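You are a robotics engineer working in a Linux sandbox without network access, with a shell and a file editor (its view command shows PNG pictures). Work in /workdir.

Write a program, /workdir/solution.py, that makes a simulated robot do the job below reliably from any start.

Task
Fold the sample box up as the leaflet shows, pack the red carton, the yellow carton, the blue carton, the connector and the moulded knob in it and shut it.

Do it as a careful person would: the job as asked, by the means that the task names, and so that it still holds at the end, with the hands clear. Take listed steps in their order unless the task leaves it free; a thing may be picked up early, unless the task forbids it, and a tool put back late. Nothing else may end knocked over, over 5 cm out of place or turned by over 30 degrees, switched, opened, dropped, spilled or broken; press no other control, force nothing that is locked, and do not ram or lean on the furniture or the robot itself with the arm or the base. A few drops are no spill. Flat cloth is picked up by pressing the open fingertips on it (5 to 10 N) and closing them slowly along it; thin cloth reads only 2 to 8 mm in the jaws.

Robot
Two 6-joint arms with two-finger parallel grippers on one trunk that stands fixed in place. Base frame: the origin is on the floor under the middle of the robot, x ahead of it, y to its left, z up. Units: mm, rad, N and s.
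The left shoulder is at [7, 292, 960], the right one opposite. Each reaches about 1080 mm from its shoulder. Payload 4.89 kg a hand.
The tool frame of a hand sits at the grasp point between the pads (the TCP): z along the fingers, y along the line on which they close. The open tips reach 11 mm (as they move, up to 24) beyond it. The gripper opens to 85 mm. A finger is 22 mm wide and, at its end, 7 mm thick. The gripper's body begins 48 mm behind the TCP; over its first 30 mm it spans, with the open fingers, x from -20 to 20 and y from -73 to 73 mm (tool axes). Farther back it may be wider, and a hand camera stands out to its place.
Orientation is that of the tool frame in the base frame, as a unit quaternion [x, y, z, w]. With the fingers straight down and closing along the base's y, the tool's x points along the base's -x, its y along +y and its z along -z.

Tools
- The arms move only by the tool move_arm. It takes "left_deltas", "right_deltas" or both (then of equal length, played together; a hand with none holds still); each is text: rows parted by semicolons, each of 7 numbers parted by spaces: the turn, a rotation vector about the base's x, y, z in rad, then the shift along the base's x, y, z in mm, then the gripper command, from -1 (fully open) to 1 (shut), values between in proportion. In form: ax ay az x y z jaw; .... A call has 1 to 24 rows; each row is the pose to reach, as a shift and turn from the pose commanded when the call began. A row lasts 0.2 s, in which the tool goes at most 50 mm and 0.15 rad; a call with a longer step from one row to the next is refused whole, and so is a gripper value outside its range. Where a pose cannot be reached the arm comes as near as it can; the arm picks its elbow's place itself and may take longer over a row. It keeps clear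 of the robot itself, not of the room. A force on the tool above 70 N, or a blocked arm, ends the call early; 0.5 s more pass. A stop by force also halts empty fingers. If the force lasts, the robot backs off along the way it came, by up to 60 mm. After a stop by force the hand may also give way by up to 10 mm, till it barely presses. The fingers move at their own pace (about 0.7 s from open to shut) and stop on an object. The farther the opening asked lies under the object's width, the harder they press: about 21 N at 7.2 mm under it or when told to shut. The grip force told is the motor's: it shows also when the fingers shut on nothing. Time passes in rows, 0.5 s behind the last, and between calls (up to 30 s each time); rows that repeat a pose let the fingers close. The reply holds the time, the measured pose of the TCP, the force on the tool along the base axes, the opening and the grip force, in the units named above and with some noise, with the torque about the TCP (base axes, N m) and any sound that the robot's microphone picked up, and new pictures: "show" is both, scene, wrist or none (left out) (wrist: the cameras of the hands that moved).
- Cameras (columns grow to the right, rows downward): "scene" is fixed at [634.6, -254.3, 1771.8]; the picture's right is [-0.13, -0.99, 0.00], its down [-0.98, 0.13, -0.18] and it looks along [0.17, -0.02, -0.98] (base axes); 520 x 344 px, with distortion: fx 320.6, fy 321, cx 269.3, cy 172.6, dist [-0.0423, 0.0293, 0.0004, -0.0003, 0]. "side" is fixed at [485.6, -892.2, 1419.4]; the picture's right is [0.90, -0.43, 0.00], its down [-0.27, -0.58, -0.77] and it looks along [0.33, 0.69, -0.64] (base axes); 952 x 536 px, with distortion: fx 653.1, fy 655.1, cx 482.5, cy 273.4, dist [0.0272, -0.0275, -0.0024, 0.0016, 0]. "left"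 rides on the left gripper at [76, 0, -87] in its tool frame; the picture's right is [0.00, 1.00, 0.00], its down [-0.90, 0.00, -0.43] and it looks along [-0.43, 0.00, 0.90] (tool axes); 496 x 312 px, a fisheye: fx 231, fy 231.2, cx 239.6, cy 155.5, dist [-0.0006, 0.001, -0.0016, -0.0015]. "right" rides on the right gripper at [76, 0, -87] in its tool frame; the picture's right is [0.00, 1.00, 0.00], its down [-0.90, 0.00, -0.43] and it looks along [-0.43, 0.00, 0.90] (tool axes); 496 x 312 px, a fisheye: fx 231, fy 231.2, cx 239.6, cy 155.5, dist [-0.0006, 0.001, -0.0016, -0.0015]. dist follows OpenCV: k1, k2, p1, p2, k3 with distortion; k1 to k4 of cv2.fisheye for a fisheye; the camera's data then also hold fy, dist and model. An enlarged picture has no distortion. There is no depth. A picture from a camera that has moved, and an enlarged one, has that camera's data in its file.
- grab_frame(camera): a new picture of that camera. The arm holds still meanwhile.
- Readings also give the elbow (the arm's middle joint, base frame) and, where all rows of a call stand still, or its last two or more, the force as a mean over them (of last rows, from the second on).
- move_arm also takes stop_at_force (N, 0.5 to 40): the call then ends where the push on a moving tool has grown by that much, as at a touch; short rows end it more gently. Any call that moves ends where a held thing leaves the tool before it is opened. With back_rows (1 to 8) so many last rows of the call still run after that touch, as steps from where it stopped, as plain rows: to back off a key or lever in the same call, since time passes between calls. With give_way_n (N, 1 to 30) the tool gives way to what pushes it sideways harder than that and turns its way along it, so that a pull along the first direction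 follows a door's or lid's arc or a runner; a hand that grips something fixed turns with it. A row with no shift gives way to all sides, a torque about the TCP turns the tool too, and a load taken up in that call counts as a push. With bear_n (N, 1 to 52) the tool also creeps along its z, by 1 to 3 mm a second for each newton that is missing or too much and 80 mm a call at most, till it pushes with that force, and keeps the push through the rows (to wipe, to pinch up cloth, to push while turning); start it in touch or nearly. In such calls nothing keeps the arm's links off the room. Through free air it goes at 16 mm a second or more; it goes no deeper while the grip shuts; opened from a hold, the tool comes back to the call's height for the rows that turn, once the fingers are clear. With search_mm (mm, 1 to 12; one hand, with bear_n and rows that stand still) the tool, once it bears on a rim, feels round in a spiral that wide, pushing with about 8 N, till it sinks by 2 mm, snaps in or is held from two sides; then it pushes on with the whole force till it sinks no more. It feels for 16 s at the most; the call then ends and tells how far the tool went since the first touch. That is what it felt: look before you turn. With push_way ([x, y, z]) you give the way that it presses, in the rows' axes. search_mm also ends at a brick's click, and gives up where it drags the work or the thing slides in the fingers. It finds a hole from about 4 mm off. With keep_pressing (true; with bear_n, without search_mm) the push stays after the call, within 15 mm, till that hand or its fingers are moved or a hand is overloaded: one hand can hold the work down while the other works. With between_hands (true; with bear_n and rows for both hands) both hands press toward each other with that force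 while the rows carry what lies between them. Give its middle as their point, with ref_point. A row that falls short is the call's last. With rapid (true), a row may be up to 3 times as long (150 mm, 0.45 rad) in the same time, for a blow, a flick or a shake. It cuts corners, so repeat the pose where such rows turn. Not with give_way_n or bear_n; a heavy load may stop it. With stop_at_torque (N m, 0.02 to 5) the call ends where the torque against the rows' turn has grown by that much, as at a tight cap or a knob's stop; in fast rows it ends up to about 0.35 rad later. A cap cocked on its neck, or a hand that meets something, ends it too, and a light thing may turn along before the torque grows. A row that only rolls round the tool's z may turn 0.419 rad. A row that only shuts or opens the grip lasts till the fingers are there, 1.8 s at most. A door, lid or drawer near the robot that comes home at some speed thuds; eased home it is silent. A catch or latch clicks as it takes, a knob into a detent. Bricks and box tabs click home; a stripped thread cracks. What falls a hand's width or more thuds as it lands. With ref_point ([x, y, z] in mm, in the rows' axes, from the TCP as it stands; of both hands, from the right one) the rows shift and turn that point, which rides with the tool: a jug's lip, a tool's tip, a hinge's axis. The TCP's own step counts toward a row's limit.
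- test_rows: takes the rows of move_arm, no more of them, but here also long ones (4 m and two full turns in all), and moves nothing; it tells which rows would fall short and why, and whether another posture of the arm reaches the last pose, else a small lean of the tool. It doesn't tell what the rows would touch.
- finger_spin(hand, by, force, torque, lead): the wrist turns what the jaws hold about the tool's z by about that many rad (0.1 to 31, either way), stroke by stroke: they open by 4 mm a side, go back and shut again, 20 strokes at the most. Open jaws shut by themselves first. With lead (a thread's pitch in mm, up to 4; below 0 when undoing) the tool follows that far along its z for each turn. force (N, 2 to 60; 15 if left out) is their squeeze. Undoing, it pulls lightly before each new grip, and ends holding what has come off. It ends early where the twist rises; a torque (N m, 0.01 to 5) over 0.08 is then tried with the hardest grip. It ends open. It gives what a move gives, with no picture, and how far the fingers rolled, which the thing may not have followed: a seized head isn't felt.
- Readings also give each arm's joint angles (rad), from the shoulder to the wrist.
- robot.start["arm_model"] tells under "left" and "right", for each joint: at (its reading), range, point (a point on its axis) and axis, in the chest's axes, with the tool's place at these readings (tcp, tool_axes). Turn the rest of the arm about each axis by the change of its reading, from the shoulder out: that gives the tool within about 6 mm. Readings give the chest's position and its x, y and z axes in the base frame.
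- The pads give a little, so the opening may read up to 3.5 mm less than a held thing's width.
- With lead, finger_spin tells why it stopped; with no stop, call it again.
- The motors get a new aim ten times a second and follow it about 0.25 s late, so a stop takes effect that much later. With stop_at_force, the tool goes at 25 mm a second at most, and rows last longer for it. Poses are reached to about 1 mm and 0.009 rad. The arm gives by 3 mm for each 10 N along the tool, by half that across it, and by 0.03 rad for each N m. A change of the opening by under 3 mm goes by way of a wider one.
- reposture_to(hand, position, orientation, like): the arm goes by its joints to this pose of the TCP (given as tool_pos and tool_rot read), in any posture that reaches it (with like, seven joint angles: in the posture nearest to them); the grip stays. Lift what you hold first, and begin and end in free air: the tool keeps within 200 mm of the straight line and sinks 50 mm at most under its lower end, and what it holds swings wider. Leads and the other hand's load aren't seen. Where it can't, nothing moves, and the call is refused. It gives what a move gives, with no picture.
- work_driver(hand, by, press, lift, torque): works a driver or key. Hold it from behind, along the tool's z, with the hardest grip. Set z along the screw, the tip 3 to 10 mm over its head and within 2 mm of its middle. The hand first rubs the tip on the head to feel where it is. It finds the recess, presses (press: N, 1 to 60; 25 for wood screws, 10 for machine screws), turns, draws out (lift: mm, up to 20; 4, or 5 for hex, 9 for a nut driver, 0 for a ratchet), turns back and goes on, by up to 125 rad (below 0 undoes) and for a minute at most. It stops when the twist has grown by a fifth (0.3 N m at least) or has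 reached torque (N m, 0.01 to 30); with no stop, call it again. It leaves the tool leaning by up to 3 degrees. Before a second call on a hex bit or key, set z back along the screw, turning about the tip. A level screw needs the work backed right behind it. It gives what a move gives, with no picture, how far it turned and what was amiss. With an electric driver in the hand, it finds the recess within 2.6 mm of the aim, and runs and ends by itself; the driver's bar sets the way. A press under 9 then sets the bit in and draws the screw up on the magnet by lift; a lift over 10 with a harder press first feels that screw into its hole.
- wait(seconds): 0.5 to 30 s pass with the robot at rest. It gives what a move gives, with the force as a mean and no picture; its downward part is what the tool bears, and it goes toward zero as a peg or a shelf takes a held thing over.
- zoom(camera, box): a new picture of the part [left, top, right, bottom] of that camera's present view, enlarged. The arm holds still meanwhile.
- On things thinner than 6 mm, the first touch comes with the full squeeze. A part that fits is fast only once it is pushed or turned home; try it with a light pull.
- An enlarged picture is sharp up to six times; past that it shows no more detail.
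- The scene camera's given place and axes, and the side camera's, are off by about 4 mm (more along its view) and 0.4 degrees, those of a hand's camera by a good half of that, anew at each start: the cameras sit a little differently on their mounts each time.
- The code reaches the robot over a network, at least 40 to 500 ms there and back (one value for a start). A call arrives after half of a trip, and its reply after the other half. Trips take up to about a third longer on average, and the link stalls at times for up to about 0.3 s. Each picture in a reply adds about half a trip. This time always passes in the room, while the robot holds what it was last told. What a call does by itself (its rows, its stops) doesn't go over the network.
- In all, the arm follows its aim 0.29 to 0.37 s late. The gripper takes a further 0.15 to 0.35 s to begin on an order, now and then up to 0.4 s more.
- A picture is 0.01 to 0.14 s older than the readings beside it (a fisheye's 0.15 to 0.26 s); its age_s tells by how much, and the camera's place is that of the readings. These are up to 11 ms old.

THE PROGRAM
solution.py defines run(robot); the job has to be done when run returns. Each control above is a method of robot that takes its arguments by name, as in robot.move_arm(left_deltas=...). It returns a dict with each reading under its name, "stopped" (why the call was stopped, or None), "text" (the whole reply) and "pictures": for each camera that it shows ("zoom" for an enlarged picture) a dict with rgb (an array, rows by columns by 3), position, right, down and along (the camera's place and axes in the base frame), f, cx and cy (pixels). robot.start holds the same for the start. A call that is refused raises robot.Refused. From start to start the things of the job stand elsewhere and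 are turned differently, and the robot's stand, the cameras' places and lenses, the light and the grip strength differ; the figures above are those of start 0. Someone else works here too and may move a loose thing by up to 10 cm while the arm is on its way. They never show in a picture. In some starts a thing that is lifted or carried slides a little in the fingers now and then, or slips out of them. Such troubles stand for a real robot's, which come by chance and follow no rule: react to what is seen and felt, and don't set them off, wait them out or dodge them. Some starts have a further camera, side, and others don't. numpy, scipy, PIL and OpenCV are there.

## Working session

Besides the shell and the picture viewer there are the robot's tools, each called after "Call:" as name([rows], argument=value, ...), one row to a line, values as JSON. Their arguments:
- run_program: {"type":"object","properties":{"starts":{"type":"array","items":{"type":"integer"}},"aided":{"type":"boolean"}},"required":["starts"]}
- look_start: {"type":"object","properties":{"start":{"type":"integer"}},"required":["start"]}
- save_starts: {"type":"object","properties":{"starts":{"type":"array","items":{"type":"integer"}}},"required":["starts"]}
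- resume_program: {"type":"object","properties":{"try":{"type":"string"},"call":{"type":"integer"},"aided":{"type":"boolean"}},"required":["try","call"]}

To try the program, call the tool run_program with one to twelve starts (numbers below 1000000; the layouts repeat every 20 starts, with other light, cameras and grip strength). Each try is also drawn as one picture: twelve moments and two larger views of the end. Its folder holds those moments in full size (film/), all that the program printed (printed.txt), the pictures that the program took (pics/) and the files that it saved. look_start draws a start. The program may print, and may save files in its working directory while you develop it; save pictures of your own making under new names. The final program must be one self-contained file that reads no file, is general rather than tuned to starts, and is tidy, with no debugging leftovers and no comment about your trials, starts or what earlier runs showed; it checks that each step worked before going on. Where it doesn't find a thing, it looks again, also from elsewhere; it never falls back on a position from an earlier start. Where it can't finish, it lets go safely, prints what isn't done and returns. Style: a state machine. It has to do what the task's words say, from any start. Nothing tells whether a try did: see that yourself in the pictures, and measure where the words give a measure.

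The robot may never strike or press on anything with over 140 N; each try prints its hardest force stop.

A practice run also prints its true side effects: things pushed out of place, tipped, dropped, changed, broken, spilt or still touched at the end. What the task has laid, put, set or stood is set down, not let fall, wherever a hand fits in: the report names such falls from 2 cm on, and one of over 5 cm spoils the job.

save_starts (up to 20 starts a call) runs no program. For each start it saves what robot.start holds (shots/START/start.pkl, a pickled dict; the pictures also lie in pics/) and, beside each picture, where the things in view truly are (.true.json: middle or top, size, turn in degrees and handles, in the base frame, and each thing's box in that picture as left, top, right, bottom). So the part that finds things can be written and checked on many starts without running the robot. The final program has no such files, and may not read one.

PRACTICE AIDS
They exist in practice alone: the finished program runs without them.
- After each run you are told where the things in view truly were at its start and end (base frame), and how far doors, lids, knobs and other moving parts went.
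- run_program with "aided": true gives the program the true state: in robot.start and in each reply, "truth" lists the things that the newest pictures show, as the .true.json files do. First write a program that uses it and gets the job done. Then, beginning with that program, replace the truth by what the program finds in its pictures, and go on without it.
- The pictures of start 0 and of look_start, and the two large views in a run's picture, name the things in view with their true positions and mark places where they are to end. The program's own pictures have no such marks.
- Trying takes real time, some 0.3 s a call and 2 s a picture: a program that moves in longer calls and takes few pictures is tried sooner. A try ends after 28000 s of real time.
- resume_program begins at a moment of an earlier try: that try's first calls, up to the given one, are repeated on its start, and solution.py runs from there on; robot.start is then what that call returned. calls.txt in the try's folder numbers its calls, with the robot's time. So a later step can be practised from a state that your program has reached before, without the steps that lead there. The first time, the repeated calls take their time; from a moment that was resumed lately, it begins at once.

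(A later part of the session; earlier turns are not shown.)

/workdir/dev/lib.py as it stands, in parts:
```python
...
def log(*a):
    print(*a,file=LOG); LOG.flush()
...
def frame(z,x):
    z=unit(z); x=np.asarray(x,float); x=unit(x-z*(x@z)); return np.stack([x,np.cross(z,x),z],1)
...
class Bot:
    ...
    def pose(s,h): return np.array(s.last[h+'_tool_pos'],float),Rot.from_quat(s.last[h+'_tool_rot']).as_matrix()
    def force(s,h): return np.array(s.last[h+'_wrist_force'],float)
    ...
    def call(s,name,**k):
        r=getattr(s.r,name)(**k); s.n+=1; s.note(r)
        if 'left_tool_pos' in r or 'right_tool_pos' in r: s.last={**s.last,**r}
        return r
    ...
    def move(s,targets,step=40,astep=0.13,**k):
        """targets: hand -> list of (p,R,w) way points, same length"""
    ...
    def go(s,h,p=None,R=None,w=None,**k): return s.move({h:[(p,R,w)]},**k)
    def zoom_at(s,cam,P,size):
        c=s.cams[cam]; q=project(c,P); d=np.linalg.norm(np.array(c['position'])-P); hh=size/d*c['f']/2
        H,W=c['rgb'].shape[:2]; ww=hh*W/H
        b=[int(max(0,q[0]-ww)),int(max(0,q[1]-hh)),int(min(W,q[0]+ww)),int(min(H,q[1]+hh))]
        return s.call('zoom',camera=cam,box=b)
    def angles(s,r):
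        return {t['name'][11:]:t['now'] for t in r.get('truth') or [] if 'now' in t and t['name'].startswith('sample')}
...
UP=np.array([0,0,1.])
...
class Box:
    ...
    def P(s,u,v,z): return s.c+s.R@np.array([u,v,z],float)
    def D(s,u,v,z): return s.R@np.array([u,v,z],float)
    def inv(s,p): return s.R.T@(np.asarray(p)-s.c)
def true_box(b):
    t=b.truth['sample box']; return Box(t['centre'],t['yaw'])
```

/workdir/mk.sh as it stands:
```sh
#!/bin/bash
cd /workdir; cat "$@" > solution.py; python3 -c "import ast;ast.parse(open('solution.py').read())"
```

Call:
run_program(starts=[8], aided=true)

```text
start 8: the program ran to its end; ended at 227 s after 105 calls; force stops 0; side effects: sb box is still touched; picture: runs/007_start8/film.png
truly, at the start (base frame, mm): sample box middle [744.0, -184.0, 741.0], turned -94.0 degrees; red carton middle [942.0, -517.0, 748.0], turned -93.0 degrees; sample box inside top [745.0, -184.0, 743.0], turned -94.0 degrees; yellow carton middle [650.0, -349.0, 748.0], turned -66.0 degrees; blue carton middle [853.0, -366.0, 748.0], turned -17.0 degrees; connector middle [943.0, -33.0, 748.0], turned 4.0 degrees; moulded knob middle [761.0, 34.0, 748.0], turned 83.0 degrees; sample box left front ear middle [665.0, -71.0, 741.0], turned to -0.0 degrees (shut 90.0, open 0.0); sample box right front ear middle [650.0, -285.0, 741.0], turned to -0.0 degrees (shut 90.0, open 0.0); sample box left side middle [752.0, -77.0, 741.0], turned to 0.0 degrees (shut 90.0, open 0.0); sample box inner wall middle [612.0, -175.0, 741.0], turned to 0.0 degrees (shut 90.0, open 0.0); sample box wall top middle [635.0, -176.0, 741.0], turned to -0.0 degrees (shut 90.0, open 0.0); sample box right side middle [736.0, -291.0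, 741.0], turned to 0.0 degrees (shut 90.0, open 0.0); sample box front wall middle [659.0, -178.0, 741.0], turned to -0.0 degrees (shut 90.0, open 0.0); sample box right back ear middle [820.0, -297.0, 741.0], turned to 0.0 degrees (shut 90.0, open 0.0); sample box left back ear middle [835.0, -84.0, 741.0], turned to 0.0 degrees (shut 90.0, open 0.0)
truly, at the end (base frame, mm): sample box middle [749.0, -166.0, 741.0], turned -94.0 degrees; red carton middle [942.0, -517.0, 748.0], turned -93.0 degrees; sample box inside top [750.0, -166.0, 743.0], turned -94.0 degrees; yellow carton middle [650.0, -349.0, 748.0], turned -66.0 degrees; blue carton middle [853.0, -366.0, 748.0], turned -17.0 degrees; connector middle [943.0, -33.0, 748.0], turned 4.0 degrees; moulded knob middle [761.0, 34.0, 748.0], turned 83.0 degrees; sample box right side middle [742.0, -266.0, 756.0], turned to 45.2 degrees (shut 90.0, open 0.0); sample box left side middle [756.0, -59.0, 742.0], turned to 0.5 degrees (shut 90.0, open 0.0); sample box front wall middle [664.0, -160.0, 742.0], turned to 0.2 degrees (shut 90.0, open 0.0); sample box right front ear middle [656.0, -261.0, 756.0], turned to 0.0 degrees (shut 90.0, open 0.0); sample box back wall middle [833.0, -171.0, 742.0], turned to 0.2 degrees (shut 90.0, open 0.0); sample box left front ear middle [670.0, -53.0, 742.0], turned to 0.3 degrees (shut 90.0, open 0.0); sample box right back ear middle [826.0, -272.0, 756.0], turned to 0.1 degrees (shut 90.0, open 0.0); sample box left back ear middle [840.0, -65.0, 742.0], turned to 0.1 degrees (shut 90.0, open 0.0); sample box wall top middle [640.0, -158.0, 742.0], turned to -0.0 degrees (shut 90.0, open 0.0)
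truly, parts that move: sample box left front ear turns from 90 (shut) to 0 (open) degrees: -0 at the start, -0 to 0.4 on the way, 0.3 at the end; sample box right front ear turns from 90 (shut) to 0 (open) degrees: -0 at the start, -0 to -0 on the way, 0 at the end; sample box left side turns from 90 (shut) to 0 (open) degrees: 0 at the start, 0 to 0.5 on the way, 0.5 at the end; sample box inner wall turns from 90 (shut) to 0 (open) degrees: 0 at the start, 0 to 0 on the way, -0 at the end; sample box wall top turns from 90 (shut) to 0 (open) degrees: -0 at the start, -0 to -0 on the way, -0 at the end; sample box right side turns from 90 (shut) to 0 (open) degrees: 0 at the start, 0 to 78.8 on the way, 45.2 at the end; sample box front wall turns from 90 (shut) to 0 (open) degrees: -0 at the start, -0 to 0.3 on the way, 0.2 at the end; sample box right back ear turns from 90 (shut) to 0 (open) degrees: 0 at the start, 0 to 0.1 on the way, 0.1 at the end
```

```bash
cd /workdir; d=$(ls -d runs/*|tail -1); sed -n 3p $d/log.txt; grep -E '^(##|touch|edge)' $d/log.txt; ls $d/pics | grep zoom.png
```

```text
3 t 8.0 left p[ 748.  -115.8  763.5] err[ 0.   0.1 -1.2] F[-5.1  1.5 19.4] w0.2 
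touch z 0.0
edge 131.85044189946618
## ('narrow', 0) 17.6 0.0 FR [ 0.8 -0.4  1.4] FL [-1.2 -4.6 20.7] [0. 0. 1.]
## ('narrow', 2) 20.0 0.0 FR [ 0.4 -0.3 -0.2] FL [-1.2 -3.7 19.3] [0. 0. 1.]
## ('narrow', 4) 22.4 0.0 FR [ 0.2  0.  -0.3] FL [-0.  -3.8 19.2] [0. 0. 1.]
## ('narrow', 7) 24.8 0.0 FR [0.2 0.5 0.3] FL [-0.3 -3.3 18.8] [0. 0. 1.]
## off 27.0 0.0 FR [-0.4  0.2 -0.9] FL [-0.5 -3.4 18.4] [0. 0. 1.]
## flattened 33.5 -0.0 FR [-0.9 -0.2 -0.9] FL [-0.1 -2.8 19.4] [1.  0.1 1. ]
touch z -0.20000000000004547
edge 132.73009075416306
## ('back', 0) 44.4 0.0 FR [0.7 0.8 1.9] FL [-0.2 -2.9 19.6] [1.  0.1 1. ]
## ('back', 2) 46.8 0.0 FR [0.7 0.4 0.8] FL [-0.6 -2.5 19.3] [1.  0.1 1. ]
## ('back', 4) 49.2 0.0 FR [ 1.5 -0.5  0.3] FL [-0.6 -2.7 19.8] [1.  0.1 1. ]
## ('back', 7) 51.6 0.0 FR [-0.5  0.1  0.1] FL [ 0.5 -2.  18.9] [1.  0.1 1. ]
## off 53.8 0.0 FR [0.2 0.3 0.7] FL [ 0.6 -2.8 19.3] [1.  0.1 1. ]
## flattened 60.1 -0.0 FR [ 0.3  0.3 -0.6] FL [ 0.6 -0.5 20.2] [1.  0.1 1. ]
touch z 0.23773925421528475
edge 127.2105099855039
## ('pad', 0) 70.1 -0.0 FR [4.5 0.5 1.1] FL [ 1.3 -0.7 20.3] [0. 0. 1.]
## ('pad', 2) 72.5 1.1 FR [ 4.3  0.  -1.2] FL [ 0.5 -1.8 20.9] [0. 0. 1.]
## ('pad', 4) 74.9 3.3 FR [ 4.7 -0.2 -1.3] FL [-0.   0.2 20.4] [-0.1  1.   1. ]
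## ('pad', 7) 77.3 6.6 FR [ 5.8  0.  -1.6] FL [-0.1 -1.6 20. ] [-0.1  1.   1. ]
## pad 77.3 6.6 FR [ 5.8  0.  -1.6] FL [-0.1 -1.6 20. ] [-0.1  1.   1. ]
## up 80.4 23.1 FR [ 7.7 -0.1 -0.2] FL [-2.1 -2.  20.6] [-1.1  0.9  1. ]
## off 81.5 6.4 FR [ 0.7 -0.4 -0.1] FL [-1.  -1.8 21.3] [-1.1  0.9  1. ]
## held 45 90.3 7.5 FR [13.5 -0.3  0.7] FL [-7.1 -2.5 21.9] [-3.1  0.8  1. ]
## free 92.7 7.5 FR [-0.2 -0.3 -0.2] FL [-7.1 -2.3 20. ] [-2.1  0.9  1. ]
## held 70 96.6 32.2 FR [17.4 -1.4  5.8] FL [-11.5   1.9  19.2] [-11.2   2.2   1. ]
## free 100.4 11.5 FR [ 1.2  0.2 -0.4] FL [-6.6  0.8 18.1] [-9.2  2.4  1. ]
## held 90 103.2 48.8 FR [11.2  0.2  4.5] FL [-9.1 -1.2 18.3] [-21.3   3.5   1. ]
## free 107.5 21.6 FR [-0.4 -0.5  0.3] FL [-6.3 -1.2 19.3] [-20.3   3.6   1. ]
## held 110 111.9 63.2 FR [ 4.4 -0.4  2.5] FL [-8.8  0.3 20.9] [-21.3   3.5   1. ]
## free 116.1 31.3 FR [ 0.2  1.2 -0.1] FL [-7.1  0.4 20.3] [-20.3   3.6   1. ]
## held 130 119.4 75.2 FR [ 3.9 -1.3  0.9] FL [-6.6  0.4 19.8] [-20.3   3.6   1. ]
## free 124.0 36.4 FR [-0.2  0.5 -1.3] FL [-6.4  1.1 21.6] [-20.3   3.6   1. ]
## free 124.0 36.4 FR [-0.2  0.5 -1.3] FL [-6.4  1.1 21.6] [-20.3   3.6   1. ]
## 10s 136.1 36.4 FR [-0.   0.4  0.1] FL [-5.1 -0.2 20.8] [-19.3   3.7   1. ]
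## 40s 167.9 36.4 FR [ 0.6 -0.5 -0.4] FL [-2.3  0.5 20.5] [-19.3   3.7   1. ]
## held 20s 193.1 78.8 FR [2.  0.5 0.1] FL [-2.7  0.7 20.6] [-19.3   3.7   1. ]
## free 196.5 45.3 FR [-0.5 -0.3  0.4] FL [-3.8  1.3 20.7] [-19.3   3.7   1. ]
## 30s 227.1 45.2 FR [-0.3  0.5  0.4] FL [-1.1  1.1 20. ] [-18.3   3.7   1. ]
070_zoom.png
075_zoom.png
095_zoom.png
109_zoom.png
114_zoom.png
130_zoom.png
```

```bash
cd /workdir
cat > dev/e4.py <<'E'
def run(robot):
    b=Bot(robot); b.cams=robot.start['pictures']
    B=true_box(b)
    t=np.radians(35)
    RL=frame(B.D(np.sin(t),0,-np.cos(t)),B.D(0,-1,0))
    RR=frame(-UP,B.D(1,0,0))
    pl=B.P(-55,0,3)-RL[:,2]*24
    b.move({'left':[(pl+UP*120,RL,0),(pl+UP*14,RL,0)],'right':[(B.P(146,0,150),RR,0),(B.P(146,0,100),RR,0)]})
    b.go('left',pl-UP*5,stop_at_force=8)
    b.move({'left':[(None,None,None)]*8},bear_n=25,keep_pressing=True,push_way=[0,0,-1])
    def show(tag,pic=False,sec=0.5):
        r=b.zoom_at('side',B.P(60,0,20),260) if pic else b.call('wait',seconds=sec)
        a=b.angles(r).get('right side')
        log('##',tag,b.last['t'],a,'FR',B.R.T@b.force('right'),B.inv(b.truth['sample box']['centre'])[0].round())
        return a
    R=RR; off=np.array([-11,0,24.])
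    T=lambda u,z: B.P(u,0,z)-R@off
    b.go('right',T(136,8))
    b.go('right',T(136,-6),stop_at_force=5)
    z0=B.inv(b.pose('right')[0]+R@off)[2]; log('touch z',z0)
    def arc(th,pre):
        th=np.radians(th); return T(86.5+41.5*np.cos(th)+1.5*np.sin(th)-pre,max(0.4,41.5*np.sin(th)))
    b.move({'right':[(arc(0,2),None,None)]*2},step=3); show('narrow 0')
    b.move({'right':[(arc(a,2),None,None) for a in (3,6,9,12,15,20,25,30)]}); a=show('narrow 30')
    if a<15:
        s6=np.radians(5); R=frame(B.D(-np.sin(s6),0,-np.cos(s6)),B.D(0,-1,0)); off=np.array([0,42.5*np.sign(R[:,1]@B.D(1,0,0)),11.])
        b.go('right',T(136,40),R,85); b.go('right',T(136,8)); b.go('right',T(136,-6),stop_at_force=5)
        b.move({'right':[(arc(0,3),None,None)]*2},step=3)
        b.move({'right':[(arc(a,3),None,None) for a in (3,6,9,12,15,20,25,30,40,50,60)]}); a=show('pad 60')
        b.go('right',T(140,30)); b.go('right',T(150,70))
        R=RR; off=np.array([-11,0,24.]); b.go('right',T(140,70),R,0); b.go('right',T(140,5))
    def at(th):
        r=30; th=np.radians(th); u=86.5+r*np.cos(th)+1.5*np.sin(th); z=1.5+r*np.sin(th)-1.5*np.cos(th)
        if th<np.pi/2: u=86.5+41.5*np.cos(th)+1.5*np.sin(th)
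        return T(u,z)
    cur=20
    def to(th):
        nonlocal cur
        b.move({'right':[(at(a),None,None) for a in np.linspace(cur,th,int(abs(th-cur)/10)+2)]}); cur=th
    for th,sec in ((90,0.5),(110,0.5),(130,0.5),(130,3),(130,10),(150,0.5),(170,0.5),(170,5),(170,25)):
        to(th); show(f'held {th} {sec}',sec=sec)
        to(max(30,th-100)); show('   free')
    show('free',True)
    show('30s',sec=30)
    # push it back and see what it keeps
    b.go('right',b.cmd['right'][0]+UP*60); b.go('right',T(20,80)); b.go('right',T(20,25))
    b.go('right',T(86.5-1.5-22,25),step=5); show('back to 90'); b.go('right',T(20,25)); show('   free')
    b.go('right',T(86.5-1.5-22+25,25),step=5); show('back to 45'); b.go('right',T(20,25)); show('   free',True)
E
./mk.sh dev/lib.py dev/e4.py
```

```text
(no output)
```

Call:
run_program(starts=[8], aided=true)

```text
start 8: the program ran to its end; ended at 204 s after 68 calls; force stops 0; side effects: sb box is still touched; picture: runs/008_start8/film.png
truly, at the start (base frame, mm): sample box middle [744.0, -184.0, 741.0], turned -94.0 degrees; red carton middle [942.0, -517.0, 748.0], turned -93.0 degrees; sample box inside top [745.0, -184.0, 743.0], turned -94.0 degrees; yellow carton middle [650.0, -349.0, 748.0], turned -66.0 degrees; blue carton middle [853.0, -366.0, 748.0], turned -17.0 degrees; connector middle [943.0, -33.0, 748.0], turned 4.0 degrees; moulded knob middle [761.0, 34.0, 748.0], turned 83.0 degrees; sample box left front ear middle [665.0, -71.0, 741.0], turned to -0.0 degrees (shut 90.0, open 0.0); sample box right front ear middle [650.0, -285.0, 741.0], turned to -0.0 degrees (shut 90.0, open 0.0); sample box left side middle [752.0, -77.0, 741.0], turned to 0.0 degrees (shut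 90.0, open 0.0); sample box inner wall middle [612.0, -175.0, 741.0], turned to 0.0 degrees (shut 90.0, open 0.0); sample box wall top middle [635.0, -176.0, 741.0], turned to -0.0 degrees (shut 90.0, open 0.0); sample box right side middle [736.0, -291.0, 741.0], turned to 0.0 degrees (shut 90.0, open 0.0); sample box front wall middle [659.0, -178.0, 741.0], turned to -0.0 degrees (shut 90.0, open 0.0); sample box right back ear middle [820.0, -297.0, 741.0], turned to 0.0 degrees (shut 90.0, open 0.0); sample box left back ear middle [835.0, -84.0, 741.0], turned to 0.0 degrees (shut 90.0, open 0.0)
truly, at the end (base frame, mm): sample box middle [745.0, -184.0, 741.0], turned -94.0 degrees; red carton middle [942.0, -517.0, 748.0], turned -93.0 degrees; sample box inside top [747.0, -185.0, 743.0], turned -94.0 degrees; yellow carton middle [650.0, -349.0, 748.0], turned -66.0 degrees; blue carton middle [853.0, -366.0, 748.0], turned -17.0 degrees; connector middle [943.0, -33.0, 748.0], turned 4.0 degrees; moulded knob middle [761.0, 34.0, 748.0], turned 83.0 degrees; sample box left side middle [753.0, -78.0, 742.0], turned to 0.2 degrees (shut 90.0, open 0.0); sample box right side middle [737.0, -291.0, 742.0], turned to 0.0 degrees (shut 90.0, open 0.0); sample box left back ear middle [837.0, -84.0, 742.0], turned to 0.2 degrees (shut 90.0, open 0.0); sample box left front ear middle [667.0, -71.0, 742.0], turned to 0.0 degrees (shut 90.0, open 0.0); sample box front wall middle [661.0, -178.0, 742.0], turned to 0.1 degrees (shut 90.0, open 0.0); sample box back wall middle [830.0, -191.0, 741.0], turned to 0.1 degrees (shut 90.0, open 0.0); sample box wall top middle [637.0, -176.0, 742.0], turned to -0.0 degrees (shut 90.0, open 0.0); sample box right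 front ear middle [651.0, -285.0, 742.0], turned to -0.0 degrees (shut 90.0, open 0.0); sample box right back ear middle [821.0, -297.0, 742.0], turned to 0.1 degrees (shut 90.0, open 0.0)
truly, parts that move: sample box left front ear turns from 90 (shut) to 0 (open) degrees: -0 at the start, -0 to -0 on the way, 0 at the end; sample box right front ear turns from 90 (shut) to 0 (open) degrees: -0 at the start, -0 to -0 on the way, -0 at the end; sample box left side turns from 90 (shut) to 0 (open) degrees: 0 at the start, 0 to 0.2 on the way, 0.2 at the end; sample box inner wall turns from 90 (shut) to 0 (open) degrees: 0 at the start, 0 to 0 on the way, -0 at the end; sample box wall top turns from 90 (shut) to 0 (open) degrees: -0 at the start, -0 to -0 on the way, -0 at the end; sample box right side turns from 90 (shut) to 0 (open) degrees: 0 at the start, 0 to 0 on the way, 0 at the end; sample box front wall turns from 90 (shut) to 0 (open) degrees: -0 at the start, -0 to 0.1 on the way, 0.1 at the end; sample box right back ear turns from 90 (shut) to 0 (open) degrees: 0 at the start, 0 to 0.1 on the way, 0.1 at the end
```

```bash
cd /workdir; d=$(ls -d runs/*|tail -1); grep -E '^(##|touch|edge)' $d/log.txt; ls $d/pics | grep zoom.png
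```

```text
touch z -0.10000000000002274
## narrow 0 13.7 -0.0 FR [ 6.2 -0.9  0.9] 0.0
## narrow 30 18.2 0.0 FR [ 0.1 -0.9 -0.5] 0.0
## pad 60 30.2 0.0 FR [ 0.6  0.3 -0.2] -0.0
## held 90 0.5 41.0 0.0 FR [-0.2 -0.3 -0.1] -0.0
##    free 44.6 0.0 FR [-0.8  0.  -0.4] -0.0
## held 110 0.5 48.6 0.0 FR [-0.2 -0.7 -0.2] -0.0
##    free 52.6 0.0 FR [ 0.2  0.  -0.1] -0.0
## held 130 0.5 57.0 0.0 FR [-0.4 -0.2  0.1] -0.0
##    free 61.4 0.0 FR [-0.4  0.7 -0.7] -0.0
## held 130 3 68.3 0.0 FR [ 0.6 -0.1 -1.5] -0.0
##    free 72.7 0.0 FR [ 0.8  0.2 -0.1] -0.0
## held 130 10 86.6 0.0 FR [-0.1  0.7  0. ] -0.0
##    free 91.1 0.0 FR [-0.3 -0.4  0.6] -0.0
## held 150 0.5 95.9 0.0 FR [-0.3 -0.  -0.3] -0.0
##    free 100.3 0.0 FR [0.2 0.5 0.7] -0.0
## held 170 0.5 105.2 0.0 FR [-0.4 -0.4 -0.6] -0.0
##    free 109.6 0.0 FR [-0.2  0.4  0. ] -0.0
## held 170 5 118.5 0.0 FR [ 0.3 -0.8  0. ] -0.0
##    free 122.9 0.0 FR [ 0.4 -0.4 -0.7] -0.0
## held 170 25 151.8 0.0 FR [-0.2  0.1  1.2] -0.0
##    free 156.2 0.0 FR [-0.  -0.8 -0.7] -0.0
## free 156.2 0.0 FR [-0.  -0.8 -0.7] -0.0
## 30s 187.1 0.0 FR [0.4 1.  0.2] -0.0
## back to 90 194.8 0.0 FR [0.5 0.1 0.5] -0.0
##    free 197.2 0.0 FR [-0.1 -0.  -0.4] -0.0
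## back to 45 202.0 0.0 FR [-0.2 -0.2 -0.5] -0.0
##    free 203.3 0.0 FR [-0.3 -0.2 -0.2] -0.0
075_zoom.png
089_zoom.png
```

```bash
cd /workdir; d=$(ls -d runs/*|tail -1); sed -n 4,20p $d/log.txt | cut -c1-150
```

```text
4 t 9.2 right p[ 734.  -332.   770.8] err[ 0.3 -1.4 -1.2] F[ 0.6 -0.6 -0.1] w0.2 
5 t 10.7 right p[ 733.6 -332.1  763.9] err[-0.1 -1.5  5.9] F[0.6 0.5 1.6] w0.2 stopped in row 1 (right hand): the force on the tool changed by as muc
touch z -0.10000000000002274
6 t 12.5 right p[ 733.7 -322.2  764.8] err[-0.7 -1.5  0.4] F[-1.9 -6.7  1.8] w0.2 
## narrow 0 13.7 -0.0 FR [ 6.2 -0.9  0.9] 0.0
8 t 17.0 right p[ 734.  -314.7  784.7] err[-0.8  1.2 -0. ] F[-0.6 -0.5  0.1] w0.2 
## narrow 30 18.2 0.0 FR [ 0.1 -0.9 -0.5] 0.0
10 t 21.6 right p[ 737.7 -278.3  795. ] err[0.3 0.1 0.3] F[ 1.2 -0.2 -0.1] w85.3 
11 t 22.7 right p[ 737.5 -277.8  763.6] err[0.1 0.6 0.9] F[ 0.2 -0.1  0.8] w84.9 
12 t 24.2 right p[ 737.1 -278.   754.8] err[-0.3  0.4  6.1] F[0.  0.8 0.5] w85.3 stopped in row 1 (right hand): the force on the tool changed by as mu
13 t 26.0 right p[ 737.8 -269.3  754.6] err[-0.4 -1.9 -0.5] F[ 0.2 -6.8  0.6] w85.3 
14 t 29.1 right p[ 739.9 -247.   790.2] err[ 0.4  1.  -0.4] F[-0.4  0.5 -0.2] w85.3 
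## pad 60 30.2 0.0 FR [ 0.6  0.3 -0.2] -0.0
16 t 31.3 right p[ 738.3 -281.9  784.7] err[1.2 0.5 0. ] F[-0.2 -0.4  0.5] w85.3 
17 t 32.5 right p[ 737.5 -292.4  823.5] err[ 1.1 -0.  -1.2] F[-0.4  0.6 -0.2] w85.3 
18 t 35.9 right p[ 733.7 -333.9  834.2] err[0.2 0.7 0.2] F[0.4 0.3 0.7] w0.2 
19 t 37.2 right p[ 735.2 -333.9  770.2] err[1.7 0.7 1.2] F[ 0.2  0.2 -0.8] w0.2 
```

```bash
cd /workdir; cat > dev/e5.py <<'E'
def run(robot):
    b=Bot(robot); b.cams=robot.start['pictures']
    B=true_box(b)
    t=np.radians(35)
    RL=frame(B.D(np.sin(t),0,-np.cos(t)),B.D(0,-1,0))
    RR=frame(-UP,B.D(1,0,0))
    pl=B.P(-55,0,3)-RL[:,2]*24
    b.move({'left':[(pl+UP*120,RL,0),(pl+UP*14,RL,0)],'right':[(B.P(146,0,150),RR,0),(B.P(146,0,100),RR,0)]})
    b.go('left',pl-UP*5,stop_at_force=8)
    b.move({'left':[(None,None,None)]*8},bear_n=25,keep_pressing=True,push_way=[0,0,-1])
    def st(r): return '%5.1f(%4.1f %4.1f z%4.1f)'%(b.angles(r).get('right side',-99),*(B.R.T@b.force('right'))[[0,2]],B.inv(b.pose('right')[0]+R@off)[2])
    for kind,tilt,pre,dz,n in [('pad',5,3,1,1),('pad',5,3,0.5,16),('pad',5,3,2,4),('pad',0,3,1,1),('pad',10,3,1,1),('pad',5,5,1,1),('pad',5,5,0.5,16),('pad',5,5,2,4),('pad',20,4,1,1),('back',0,3,1,1),('narrow',0,3,1,1),('narrow',10,3,1,1)]:
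        du=B.inv(b.truth['sample box']['centre'])[0]
        s6=np.radians(max(tilt,2.5) if kind=='pad' else tilt); z=B.D(-np.sin(s6),0,-np.cos(s6))
        R=frame(z,B.D(1,0,0) if kind=='narrow' else B.D(0,-1,0)); sg=np.sign(R[:,1]@B.D(1,0,0))
        w=85 if kind=='pad' else 0
        off={'pad':np.array([0,42.5*sg,11.]),'back':np.array([0,-7*sg,24.]),'narrow':np.array([-11,0,24.])}[kind]
        T=lambda u,z: B.P(u+du,0,z)-R@off
        b.go('right',T(134,30),R,w); b.go('right',T(134,8)); b.go('right',T(134,-6),stop_at_force=5)
        z0=B.inv(b.pose('right')[0]+R@off)[2]
        def arc(h): return T(86.5+np.sqrt(41.5**2-h*h)-pre,z0+h)
        r=b.move({'right':[(arc(0),None,None)]*2},step=3); out=[st(r)]
        for i in range(0,int(8/dz),n):
            r=b.move({'right':[(arc((i+j+1)*dz),None,None) for j in range(n)]}); out.append(st(r))
        log('##',kind,tilt,pre,dz,n,'du%.0f'%du,*out)
        b.go('right',T(136,9)); b.go('right',T(136,30)); b.go('right',T(105,30)); b.go('right',T(105,z0+2.5),step=8); r=b.go('right',T(105,30))
E
./mk.sh dev/lib.py dev/e5.py
```

```text
(no output)
```

Call:
run_program(starts=[8], aided=true)

```text
start 8: the program ran to its end; ended at 228 s after 179 calls; force stops 0; side effects: sb box is still touched; picture: runs/009_start8/film.png
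truly, at the start (base frame, mm): sample box middle [744.0, -184.0, 741.0], turned -94.0 degrees; red carton middle [942.0, -517.0, 748.0], turned -93.0 degrees; sample box inside top [745.0, -184.0, 743.0], turned -94.0 degrees; yellow carton middle [650.0, -349.0, 748.0], turned -66.0 degrees; blue carton middle [853.0, -366.0, 748.0], turned -17.0 degrees; connector middle [943.0, -33.0, 748.0], turned 4.0 degrees; moulded knob middle [761.0, 34.0, 748.0], turned 83.0 degrees; sample box left front ear middle [665.0, -71.0, 741.0], turned to -0.0 degrees (shut 90.0, open 0.0); sample box right front ear middle [650.0, -285.0, 741.0], turned to -0.0 degrees (shut 90.0, open 0.0); sample box left side middle [752.0, -77.0, 741.0], turned to 0.0 degrees (shut 90.0, open 0.0); sample box inner wall middle [612.0, -175.0, 741.0], turned to 0.0 degrees (shut 90.0, open 0.0); sample box wall top middle [635.0, -176.0, 741.0], turned to -0.0 degrees (shut 90.0, open 0.0); sample box right side middle [736.0, -291.0, 741.0], turned to 0.0 degrees (shut 90.0, open 0.0); sample box front wall middle [659.0, -178.0, 741.0], turned to -0.0 degrees (shut 90.0, open 0.0); sample box right back ear middle [820.0, -297.0, 741.0], turned to 0.0 degrees (shut 90.0, open 0.0); sample box left back ear middle [835.0, -84.0, 741.0], turned to 0.0 degrees (shut 90.0, open 0.0)
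truly, at the end (base frame, mm): sample box middle [745.0, -183.0, 741.0], turned -95.0 degrees; red carton middle [942.0, -517.0, 748.0], turned -93.0 degrees; sample box inside top [747.0, -183.0, 743.0], turned -95.0 degrees; yellow carton middle [650.0, -349.0, 748.0], turned -66.0 degrees; blue carton middle [853.0, -366.0, 748.0], turned -17.0 degrees; connector middle [943.0, -33.0, 748.0], turned 4.0 degrees; moulded knob middle [761.0, 34.0, 748.0], turned 83.0 degrees; sample box left side middle [754.0, -76.0, 742.0], turned to 0.2 degrees (shut 90.0, open 0.0); sample box right side middle [737.0, -290.0, 742.0], turned to -0.0 degrees (shut 90.0, open 0.0); sample box left back ear middle [838.0, -83.0, 742.0], turned to 0.2 degrees (shut 90.0, open 0.0); sample box left front ear middle [668.0, -70.0, 742.0], turned to 0.0 degrees (shut 90.0, open 0.0); sample box right back ear middle [821.0, -296.0, 742.0], turned to 0.1 degrees (shut 90.0, open 0.0); sample box right front ear middle [651.0, -283.0, 742.0], turned to -0.0 degrees (shut 90.0, open 0.0); sample box front wall middle [661.0, -177.0, 742.0], turned to 0.1 degrees (shut 90.0, open 0.0); sample box back wall middle [830.0, -190.0, 741.0], turned to 0.1 degrees (shut 90.0, open 0.0); sample box wall top middle [637.0, -175.0, 742.0], turned to -0.0 degrees (shut 90.0, open 0.0)
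truly, parts that move: sample box left front ear turns from 90 (shut) to 0 (open) degrees: -0 at the start, -0 to -0 on the way, 0 at the end; sample box right front ear turns from 90 (shut) to 0 (open) degrees: -0 at the start, -0 to -0 on the way, -0 at the end; sample box left side turns from 90 (shut) to 0 (open) degrees: 0 at the start, 0 to 0.2 on the way, 0.2 at the end; sample box inner wall turns from 90 (shut) to 0 (open) degrees: 0 at the start, 0 to 0 on the way, 0 at the end; sample box wall top turns from 90 (shut) to 0 (open) degrees: -0 at the start, -0 to -0 on the way, -0 at the end; sample box right side turns from 90 (shut) to 0 (open) degrees: 0 at the start, 0 to 11.1 on the way, -0 at the end; sample box front wall turns from 90 (shut) to 0 (open) degrees: -0 at the start, -0 to 0.1 on the way, 0.1 at the end; sample box right back ear turns from 90 (shut) to 0 (open) degrees: 0 at the start, 0 to 0.1 on the way, 0.1 at the end
```

```bash
cd /workdir; d=$(ls -d runs/*|tail -1); grep -E '^(##|touch|edge)' $d/log.txt
```

```text
## pad 5 3 1 1 du0   0.2( 5.8  0.3 z 0.7)   1.7( 3.3 -0.8 z 1.7)   3.1( 3.9 -2.1 z 2.6)   4.2( 2.6 -1.3 z 3.5)   5.2( 3.6 -1.1 z 4.3)   5.8( 4.1 -1.1 z 4.8)   0.4( 0.4  0.4 z 6.6)   0.4( 0.7 -0.4 z 7.7)   0.4(-0.3  0.7 z 8.4)
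## pad 5 3 0.5 16 du-0   0.1( 5.1  1.5 z 0.2)   0.6( 0.7  0.2 z 7.5)
## pad 5 3 2 4 du-0  -0.0( 7.5  0.5 z 0.1)   9.1( 8.5 -0.9 z 6.6)
## pad 0 3 1 1 du-0  -0.0( 9.5  0.6 z 0.2)   1.0( 8.0 -0.8 z 0.7)   2.1( 7.7 -0.4 z 1.6)   3.4( 7.6 -0.5 z 2.7)   4.3( 7.3 -1.2 z 3.4)   5.1( 7.4 -1.2 z 3.8)   6.0( 6.8 -1.2 z 4.5)   7.7( 6.3 -2.3 z 5.9)   8.9( 5.2 -1.6 z 6.8)
## pad 10 3 1 1 du-0   0.0( 3.7  1.2 z 0.5)   0.1( 4.0 -0.7 z 0.6)   1.5( 2.1 -0.5 z 1.6)   1.5( 2.2 -1.6 z 1.7)   2.7( 2.0 -1.2 z 3.0)   1.0(-0.5 -1.2 z 4.6)   1.0(-1.0 -0.4 z 5.3)   1.0(-0.3  0.3 z 6.3)   1.0( 0.3  0.8 z 8.1)
## pad 5 5 1 1 du-0   1.1( 9.0 -0.5 z 1.3)   1.1(10.0 -0.2 z 1.3)   2.2( 8.1 -0.1 z 2.2)   2.7( 8.3  0.1 z 2.7)   4.4( 8.8 -0.4 z 3.8)   5.8( 9.7 -1.2 z 4.7)   7.2( 8.7 -1.0 z 5.9)   8.4( 8.1 -1.5 z 6.7)   8.5( 8.6 -1.7 z 6.7)
## pad 5 5 0.5 16 du-1   0.0( 8.5  0.9 z 0.1)   9.6(11.4 -0.9 z 7.0)
## pad 5 5 2 4 du-1   1.1( 9.6 -1.2 z 0.9)  11.1( 7.4 -1.1 z 8.1)
## pad 20 4 1 1 du-1  -0.0( 1.5  3.6 z 3.2)  -0.0( 1.1  2.8 z 3.5)  -0.0( 1.0  2.3 z 3.7)  -0.0( 0.3  1.2 z 4.3)  -0.0( 1.0 -0.3 z 5.2)  -0.0(-0.4 -0.2 z 6.1)  -0.0(-0.1  0.6 z 7.8)   0.0( 0.1  0.7 z 8.2)   0.0( 0.0  0.0 z 8.7)
## back 0 3 1 1 du-1  -0.0( 1.5  2.5 z 0.9)  -0.0( 1.4  1.8 z 2.2)  -0.0( 0.1  0.9 z 2.7)  -0.0( 0.1 -1.0 z 3.1)  -0.0(-0.1  0.6 z 4.6)  -0.0(-0.8 -0.1 z 5.4)   0.0(-0.0  0.2 z 6.5)   0.0(-0.4  0.0 z 6.6)   0.0( 0.1 -0.1 z 8.2)
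## narrow 0 3 1 1 du-1   0.0( 4.3  0.7 z 0.0)   0.2( 4.0 -0.7 z 0.2)   1.5( 2.9 -0.3 z 1.2)   2.7( 2.3  0.0 z 1.7)   3.4( 4.5 -1.5 z 2.6)   5.0( 4.8 -1.4 z 3.7)   5.5( 5.3 -1.4 z 4.3)   6.0( 6.1 -1.9 z 4.6)   7.2( 5.6 -1.6 z 6.1)
## narrow 10 3 1 1 du-1   0.0(-0.5 -0.4 z 4.1)   0.0(-0.3 -0.5 z 4.6)   0.0( 0.3  0.1 z 5.6)   0.0(-0.0  0.4 z 5.9)   0.0(-0.7  0.5 z 6.4)   0.0(-0.7 -0.5 z 8.1)   0.0(-0.9 -0.1 z 8.9)   0.0( 0.2 -1.0 z10.5)   0.0( 0.9 -0.4 z11.0)
```

```bash
cd /workdir
python3 - <<'E'
s=open('dev/e4.py').read()
a=s.index("    b.go('right',T(136,8))"); e=s.index("    def arc")
s=s[:a]+s[e:]
a=s.index("    b.move({'right':[(arc(0,2)"); e=s.index("    if a<15")
s=s[:a]+"    a=0\n"+s[e:]
s=s.replace("np.radians(5)","np.radians(3)").replace("arc(0,3)","arc(0,6)").replace("arc(a,3)","arc(a,6)").replace("max(0.4,41.5*np.sin(th))","41.5*np.sin(th)")
open('dev/e4.py','w').write(s)
E
./mk.sh dev/lib.py dev/e4.py
```

```text
(no output)
```

Call:
run_program(starts=[8], aided=true)

```text
start 8: the program ran to its end; ended at 195 s after 62 calls; force stops 0; side effects: sb box is still touched; picture: runs/010_start8/film.png
truly, at the start (base frame, mm): sample box middle [744.0, -184.0, 741.0], turned -94.0 degrees; red carton middle [942.0, -517.0, 748.0], turned -93.0 degrees; sample box inside top [745.0, -184.0, 743.0], turned -94.0 degrees; yellow carton middle [650.0, -349.0, 748.0], turned -66.0 degrees; blue carton middle [853.0, -366.0, 748.0], turned -17.0 degrees; connector middle [943.0, -33.0, 748.0], turned 4.0 degrees; moulded knob middle [761.0, 34.0, 748.0], turned 83.0 degrees; sample box left front ear middle [665.0, -71.0, 741.0], turned to -0.0 degrees (shut 90.0, open 0.0); sample box right front ear middle [650.0, -285.0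, 741.0], turned to -0.0 degrees (shut 90.0, open 0.0); sample box left side middle [752.0, -77.0, 741.0], turned to 0.0 degrees (shut 90.0, open 0.0); sample box inner wall middle [612.0, -175.0, 741.0], turned to 0.0 degrees (shut 90.0, open 0.0); sample box wall top middle [635.0, -176.0, 741.0], turned to -0.0 degrees (shut 90.0, open 0.0); sample box right side middle [736.0, -291.0, 741.0], turned to 0.0 degrees (shut 90.0, open 0.0); sample box front wall middle [659.0, -178.0, 741.0], turned to -0.0 degrees (shut 90.0, open 0.0); sample box right back ear middle [820.0, -297.0, 741.0], turned to 0.0 degrees (shut 90.0, open 0.0); sample box left back ear middle [835.0, -84.0, 741.0], turned to 0.0 degrees (shut 90.0, open 0.0)
truly, at the end (base frame, mm): sample box middle [745.0, -184.0, 741.0], turned -94.0 degrees; red carton middle [942.0, -517.0, 748.0], turned -93.0 degrees; sample box inside top [747.0, -184.0, 743.0], turned -94.0 degrees; yellow carton middle [650.0, -349.0, 748.0], turned -66.0 degrees; blue carton middle [853.0, -366.0, 748.0], turned -17.0 degrees; connector middle [943.0, -33.0, 748.0], turned 4.0 degrees; moulded knob middle [761.0, 34.0, 748.0], turned 83.0 degrees; sample box left side middle [753.0, -77.0, 742.0], turned to 0.2 degrees (shut 90.0, open 0.0); sample box right side middle [738.0, -291.0, 743.0], turned to 4.2 degrees (shut 90.0, open 0.0); sample box left back ear middle [837.0, -84.0, 742.0], turned to 0.2 degrees (shut 90.0, open 0.0); sample box left front ear middle [667.0, -71.0, 742.0], turned to 0.0 degrees (shut 90.0, open 0.0); sample box front wall middle [661.0, -178.0, 742.0], turned to 0.0 degrees (shut 90.0, open 0.0); sample box back wall middle [830.0, -191.0, 741.0], turned to 0.1 degrees (shut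 90.0, open 0.0); sample box wall top middle [637.0, -176.0, 742.0], turned to -0.0 degrees (shut 90.0, open 0.0); sample box right front ear middle [651.0, -285.0, 743.0], turned to -0.0 degrees (shut 90.0, open 0.0); sample box right back ear middle [821.0, -297.0, 743.0], turned to 0.0 degrees (shut 90.0, open 0.0)
truly, parts that move: sample box left front ear turns from 90 (shut) to 0 (open) degrees: -0 at the start, -0 to -0 on the way, 0 at the end; sample box right front ear turns from 90 (shut) to 0 (open) degrees: -0 at the start, -0 to -0 on the way, -0 at the end; sample box left side turns from 90 (shut) to 0 (open) degrees: 0 at the start, 0 to 0.2 on the way, 0.2 at the end; sample box inner wall turns from 90 (shut) to 0 (open) degrees: 0 at the start, 0 to 0 on the way, -0 at the end; sample box wall top turns from 90 (shut) to 0 (open) degrees: -0 at the start, -0 to -0 on the way, -0 at the end; sample box right side turns from 90 (shut) to 0 (open) degrees: 0 at the start, 0 to 4.2 on the way, 4.2 at the end; sample box front wall turns from 90 (shut) to 0 (open) degrees: -0 at the start, -0 to -0 on the way, 0 at the end; sample box right back ear turns from 90 (shut) to 0 (open) degrees: 0 at the start, 0 to 0 on the way, 0 at the end
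```

```bash
cd /workdir; d=$(ls -d runs/*|tail -1); grep -E '^(##|touch|edge)' $d/log.txt;ls $d/pics | grep zoom.png
```

```text
## pad 60 21.1 4.0 FR [ 0.1  1.2 -0.1] -0.0
## held 90 0.5 31.8 4.0 FR [-0.5 -0.2  0.3] -0.0
##    free 35.4 4.0 FR [0.2 0.6 0.4] -0.0
## held 110 0.5 39.4 4.0 FR [ 0.2  0.8 -0.4] -0.0
##    free 43.4 4.0 FR [0.5 0.9 0.1] -0.0
## held 130 0.5 47.8 4.0 FR [-0.4  0.3 -0.4] -0.0
##    free 52.3 4.0 FR [ 0.3 -0.5 -1.3] -0.0
## held 130 3 59.2 4.0 FR [ 0.1 -0.2 -0.6] -0.0
##    free 63.6 4.1 FR [ 0.1  0.1 -0.3] -0.0
## held 130 10 77.5 4.1 FR [ 0.5 -0.3 -0.1] -0.0
##    free 81.9 4.1 FR [-0.3 -0.2  0.7] -0.0
## held 150 0.5 86.7 4.1 FR [ 0.1 -0.4  0.2] -0.0
##    free 91.2 4.1 FR [ 0.3 -0.9  0.2] -0.0
## held 170 0.5 96.0 4.1 FR [-0.1 -0.3 -0.8] -0.0
##    free 100.4 4.1 FR [-0.5 -0.3  0.1] -0.0
## held 170 5 109.3 4.1 FR [-0.4  0.6 -0.8] -0.0
##    free 113.7 4.1 FR [-0.2 -0.2  1.1] -0.0
## held 170 25 142.6 4.1 FR [-0.   0.3 -0.2] -0.0
##    free 147.1 4.1 FR [0.6 0.  0. ] -0.0
## free 147.1 4.1 FR [0.6 0.  0. ] -0.0
## 30s 178.0 4.2 FR [-0.3 -0.2  0.7] -0.0
## back to 90 186.0 4.2 FR [-0.1 -0.3 -0.4] -0.0
##    free 188.4 4.2 FR [-0.2 -0.3 -0.6] -0.0
## back to 45 193.2 4.2 FR [-0.1 -0.6 -0.9] -0.0
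##    free 194.5 4.2 FR [-0.5  0.1 -0.4] -0.0
067_zoom.png
081_zoom.png
```

```bash
cd /workdir; python3 - <<'E'
s=open('dev/e4.py').read()
a=s.index("        b.go('right',T(136,40),R,85)"); e=s.index("        b.go('right',T(140,30))")
s=s[:a]+"""        def st(r): return '%5.1f(%4.1f %4.1f u%.1f z%4.1f w%.1f)'%(b.angles(r).get('right side',-99),*(B.R.T@b.force('right'))[[0,2]],*B.inv(b.pose('right')[0]+R@off)[[0,2]],r['right_gripper_width'])
        for trial in range(3):
            b.go('right',T(136,40),R,85); b.go('right',T(136,8)); b.go('right',T(136,-6),stop_at_force=5)
            out=[st(b.move({'right':[(arc(0,6),None,None)]*2},step=3))]
            for A in ((3,6),(9,12),(14,16),(18,20),(22,25),(30,35),(40,45),(50,60)):
                r=b.move({'right':[(arc(a,6),None,None) for a in A]}); out.append(st(r))
            log('##',*out)
            if b.angles(r)['right side']>40: break
"""+s[e:]
open('dev/e4.py','w').write(s)
E
./mk.sh dev/lib.py dev/e4.py
```

```text
(no output)
```

Call:
run_program(starts=[8], aided=true)

```text
start 8: the program ran to its end; ended at 232 s after 92 calls; force stops 0; side effects: sb box is still touched; picture: runs/011_start8/film.png
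truly, at the start (base frame, mm): sample box middle [744.0, -184.0, 741.0], turned -94.0 degrees; red carton middle [942.0, -517.0, 748.0], turned -93.0 degrees; sample box inside top [745.0, -184.0, 743.0], turned -94.0 degrees; yellow carton middle [650.0, -349.0, 748.0], turned -66.0 degrees; blue carton middle [853.0, -366.0, 748.0], turned -17.0 degrees; connector middle [943.0, -33.0, 748.0], turned 4.0 degrees; moulded knob middle [761.0, 34.0, 748.0], turned 83.0 degrees; sample box left front ear middle [665.0, -71.0, 741.0], turned to -0.0 degrees (shut 90.0, open 0.0); sample box right front ear middle [650.0, -285.0, 741.0], turned to -0.0 degrees (shut 90.0, open 0.0); sample box left side middle [752.0, -77.0, 741.0], turned to 0.0 degrees (shut 90.0, open 0.0); sample box inner wall middle [612.0, -175.0, 741.0], turned to 0.0 degrees (shut 90.0, open 0.0); sample box wall top middle [635.0, -176.0, 741.0], turned to -0.0 degrees (shut 90.0, open 0.0); sample box right side middle [736.0, -291.0, 741.0], turned to 0.0 degrees (shut 90.0, open 0.0); sample box front wall middle [659.0, -178.0, 741.0], turned to -0.0 degrees (shut 90.0, open 0.0); sample box right back ear middle [820.0, -297.0, 741.0], turned to 0.0 degrees (shut 90.0, open 0.0); sample box left back ear middle [835.0, -84.0, 741.0], turned to 0.0 degrees (shut 90.0, open 0.0)
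truly, at the end (base frame, mm): sample box middle [745.0, -184.0, 741.0], turned -95.0 degrees; red carton middle [942.0, -517.0, 748.0], turned -93.0 degrees; sample box inside top [747.0, -184.0, 743.0], turned -95.0 degrees; yellow carton middle [650.0, -349.0, 748.0], turned -66.0 degrees; blue carton middle [853.0, -366.0, 748.0], turned -17.0 degrees; connector middle [943.0, -33.0, 748.0], turned 4.0 degrees; moulded knob middle [761.0, 34.0, 748.0], turned 83.0 degrees; sample box left side middle [754.0, -77.0, 742.0], turned to 0.2 degrees (shut 90.0, open 0.0); sample box right side middle [737.0, -291.0, 743.0], turned to 3.6 degrees (shut 90.0, open 0.0); sample box left back ear middle [837.0, -84.0, 742.0], turned to 0.2 degrees (shut 90.0, open 0.0); sample box left front ear middle [668.0, -70.0, 742.0], turned to 0.0 degrees (shut 90.0, open 0.0); sample box front wall middle [661.0, -177.0, 742.0], turned to 0.0 degrees (shut 90.0, open 0.0); sample box back wall middle [830.0, -191.0, 741.0], turned to 0.1 degrees (shut 90.0, open 0.0); sample box wall top middle [637.0, -175.0, 742.0], turned to -0.0 degrees (shut 90.0, open 0.0); sample box right front ear middle [651.0, -284.0, 743.0], turned to -0.0 degrees (shut 90.0, open 0.0); sample box right back ear middle [820.0, -297.0, 743.0], turned to 0.0 degrees (shut 90.0, open 0.0)
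truly, parts that move: sample box left front ear turns from 90 (shut) to 0 (open) degrees: -0 at the start, -0 to -0 on the way, 0 at the end; sample box right front ear turns from 90 (shut) to 0 (open) degrees: -0 at the start, -0 to -0 on the way, -0 at the end; sample box left side turns from 90 (shut) to 0 (open) degrees: 0 at the start, 0 to 0.2 on the way, 0.2 at the end; sample box inner wall turns from 90 (shut) to 0 (open) degrees: 0 at the start, 0 to 0 on the way, -0 at the end; sample box wall top turns from 90 (shut) to 0 (open) degrees: -0 at the start, -0 to -0 on the way, -0 at the end; sample box right side turns from 90 (shut) to 0 (open) degrees: 0 at the start, 0 to 18.3 on the way, 3.6 at the end; sample box front wall turns from 90 (shut) to 0 (open) degrees: -0 at the start, -0 to -0 on the way, 0 at the end; sample box right back ear turns from 90 (shut) to 0 (open) degrees: 0 at the start, 0 to 0 on the way, 0 at the end
```

```bash
cd /workdir; d=$(ls -d runs/*|tail -1); grep -E '^(##|touch|edge)' $d/log.txt;ls $d/pics | grep zoom.png
```

```text
##   1.2(10.2 -0.8 u126.7 z 1.2 w85.5)   6.2( 8.6 -1.1 u126.3 z 4.8 w85.3)  11.2( 8.5 -1.5 u125.4 z 8.6 w85.3)  14.0( 8.5 -2.0 u124.9 z10.4 w85.3)   0.0(-0.1  0.4 u121.2 z14.7 w85.0)   0.0(-0.3  0.0 u119.8 z18.2 w85.2)   0.0(-0.3 -0.3 u116.1 z24.7 w85.2)   0.0(-0.7  0.4 u111.3 z29.9 w85.2)   0.0(-0.9  0.6 u103.4 z36.8 w85.2)
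##   0.0( 8.1  2.9 u126.8 z-0.1 w85.4)   2.7( 8.8 -0.2 u126.5 z 1.9 w85.4)   8.6( 9.5 -0.9 u126.0 z 6.0 w85.4)  12.0(10.2 -0.3 u125.4 z 8.7 w85.4)  16.2( 9.2 -1.9 u124.5 z11.4 w85.4)   2.4(-0.3 -0.1 u120.4 z16.8 w85.0)   2.4( 0.3 -0.8 u116.8 z23.9 w85.3)   2.4(-0.6  0.1 u112.7 z28.5 w85.3)   2.4(-0.4 -0.2 u103.6 z34.9 w85.3)
##   2.4( 9.8  0.1 u126.2 z-0.3 w85.6)   8.4( 9.4 -0.1 u125.6 z 3.8 w85.6)  13.5( 8.8 -1.5 u125.0 z 7.6 w85.4)  16.2( 8.3 -1.9 u124.7 z 9.9 w85.4)  18.3( 7.7 -0.8 u123.7 z12.1 w85.4)   3.4(-0.4  0.6 u119.2 z17.7 w85.4)   3.4(-0.9 -0.1 u116.8 z23.6 w85.4)   3.4(-0.3 -0.2 u112.4 z29.0 w85.4)   3.4(-0.4 -0.3 u103.4 z35.9 w85.4)
## held 90 0.5 69.2 3.4 FR [ 0.2  0.  -0.3] -1.0
##    free 73.0 3.4 FR [ 0.  -0.6 -0.6] -1.0
## held 110 0.5 77.0 3.4 FR [0.9 0.1 0.4] -1.0
##    free 81.0 3.4 FR [-0.1 -0.4  1. ] -1.0
## held 130 0.5 85.4 3.4 FR [-0.2 -0.5 -0.2] -0.0
##    free 89.8 3.4 FR [-0.6  0.5 -0.9] -0.0
## held 130 3 96.9 3.4 FR [0.1 0.7 0.1] -0.0
##    free 101.3 3.4 FR [0.7 0.1 0.7] -0.0
## held 130 10 115.2 3.4 FR [-0.2  0.1 -0.1] -0.0
##    free 119.6 3.4 FR [-0.5 -0.  -0.2] -0.0
## held 150 0.5 124.4 3.5 FR [ 0.8 -0.   0.8] -0.0
##    free 128.8 3.5 FR [ 0.3 -0.3 -0.1] -0.0
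## held 170 0.5 133.7 3.5 FR [ 0.3 -0.4  0.8] -0.0
##    free 138.2 3.5 FR [ 0.5 -0.1  0.1] -0.0
## held 170 5 147.1 3.5 FR [0.4 0.7 0.2] -0.0
##    free 151.5 3.5 FR [-0.   0.4  0.4] -0.0
## held 170 25 180.4 3.5 FR [-0.4 -0.9  0. ] -0.0
##    free 184.8 3.5 FR [-0.5  0.4  0.3] -0.0
## free 184.8 3.5 FR [-0.5  0.4  0.3] -0.0
## 30s 215.7 3.6 FR [ 0.1 -0.2 -0.4] -0.0
## back to 90 223.5 3.6 FR [ 0.6 -0.2  1.2] -0.0
##    free 226.1 3.6 FR [-0.2  0.8  0. ] -0.0
## back to 45 230.9 3.6 FR [ 0.7 -1.   0.1] -0.0
##    free 232.2 3.6 FR [-0.9 -0.6  0.4] -0.0
103_zoom.png
117_zoom.png
```

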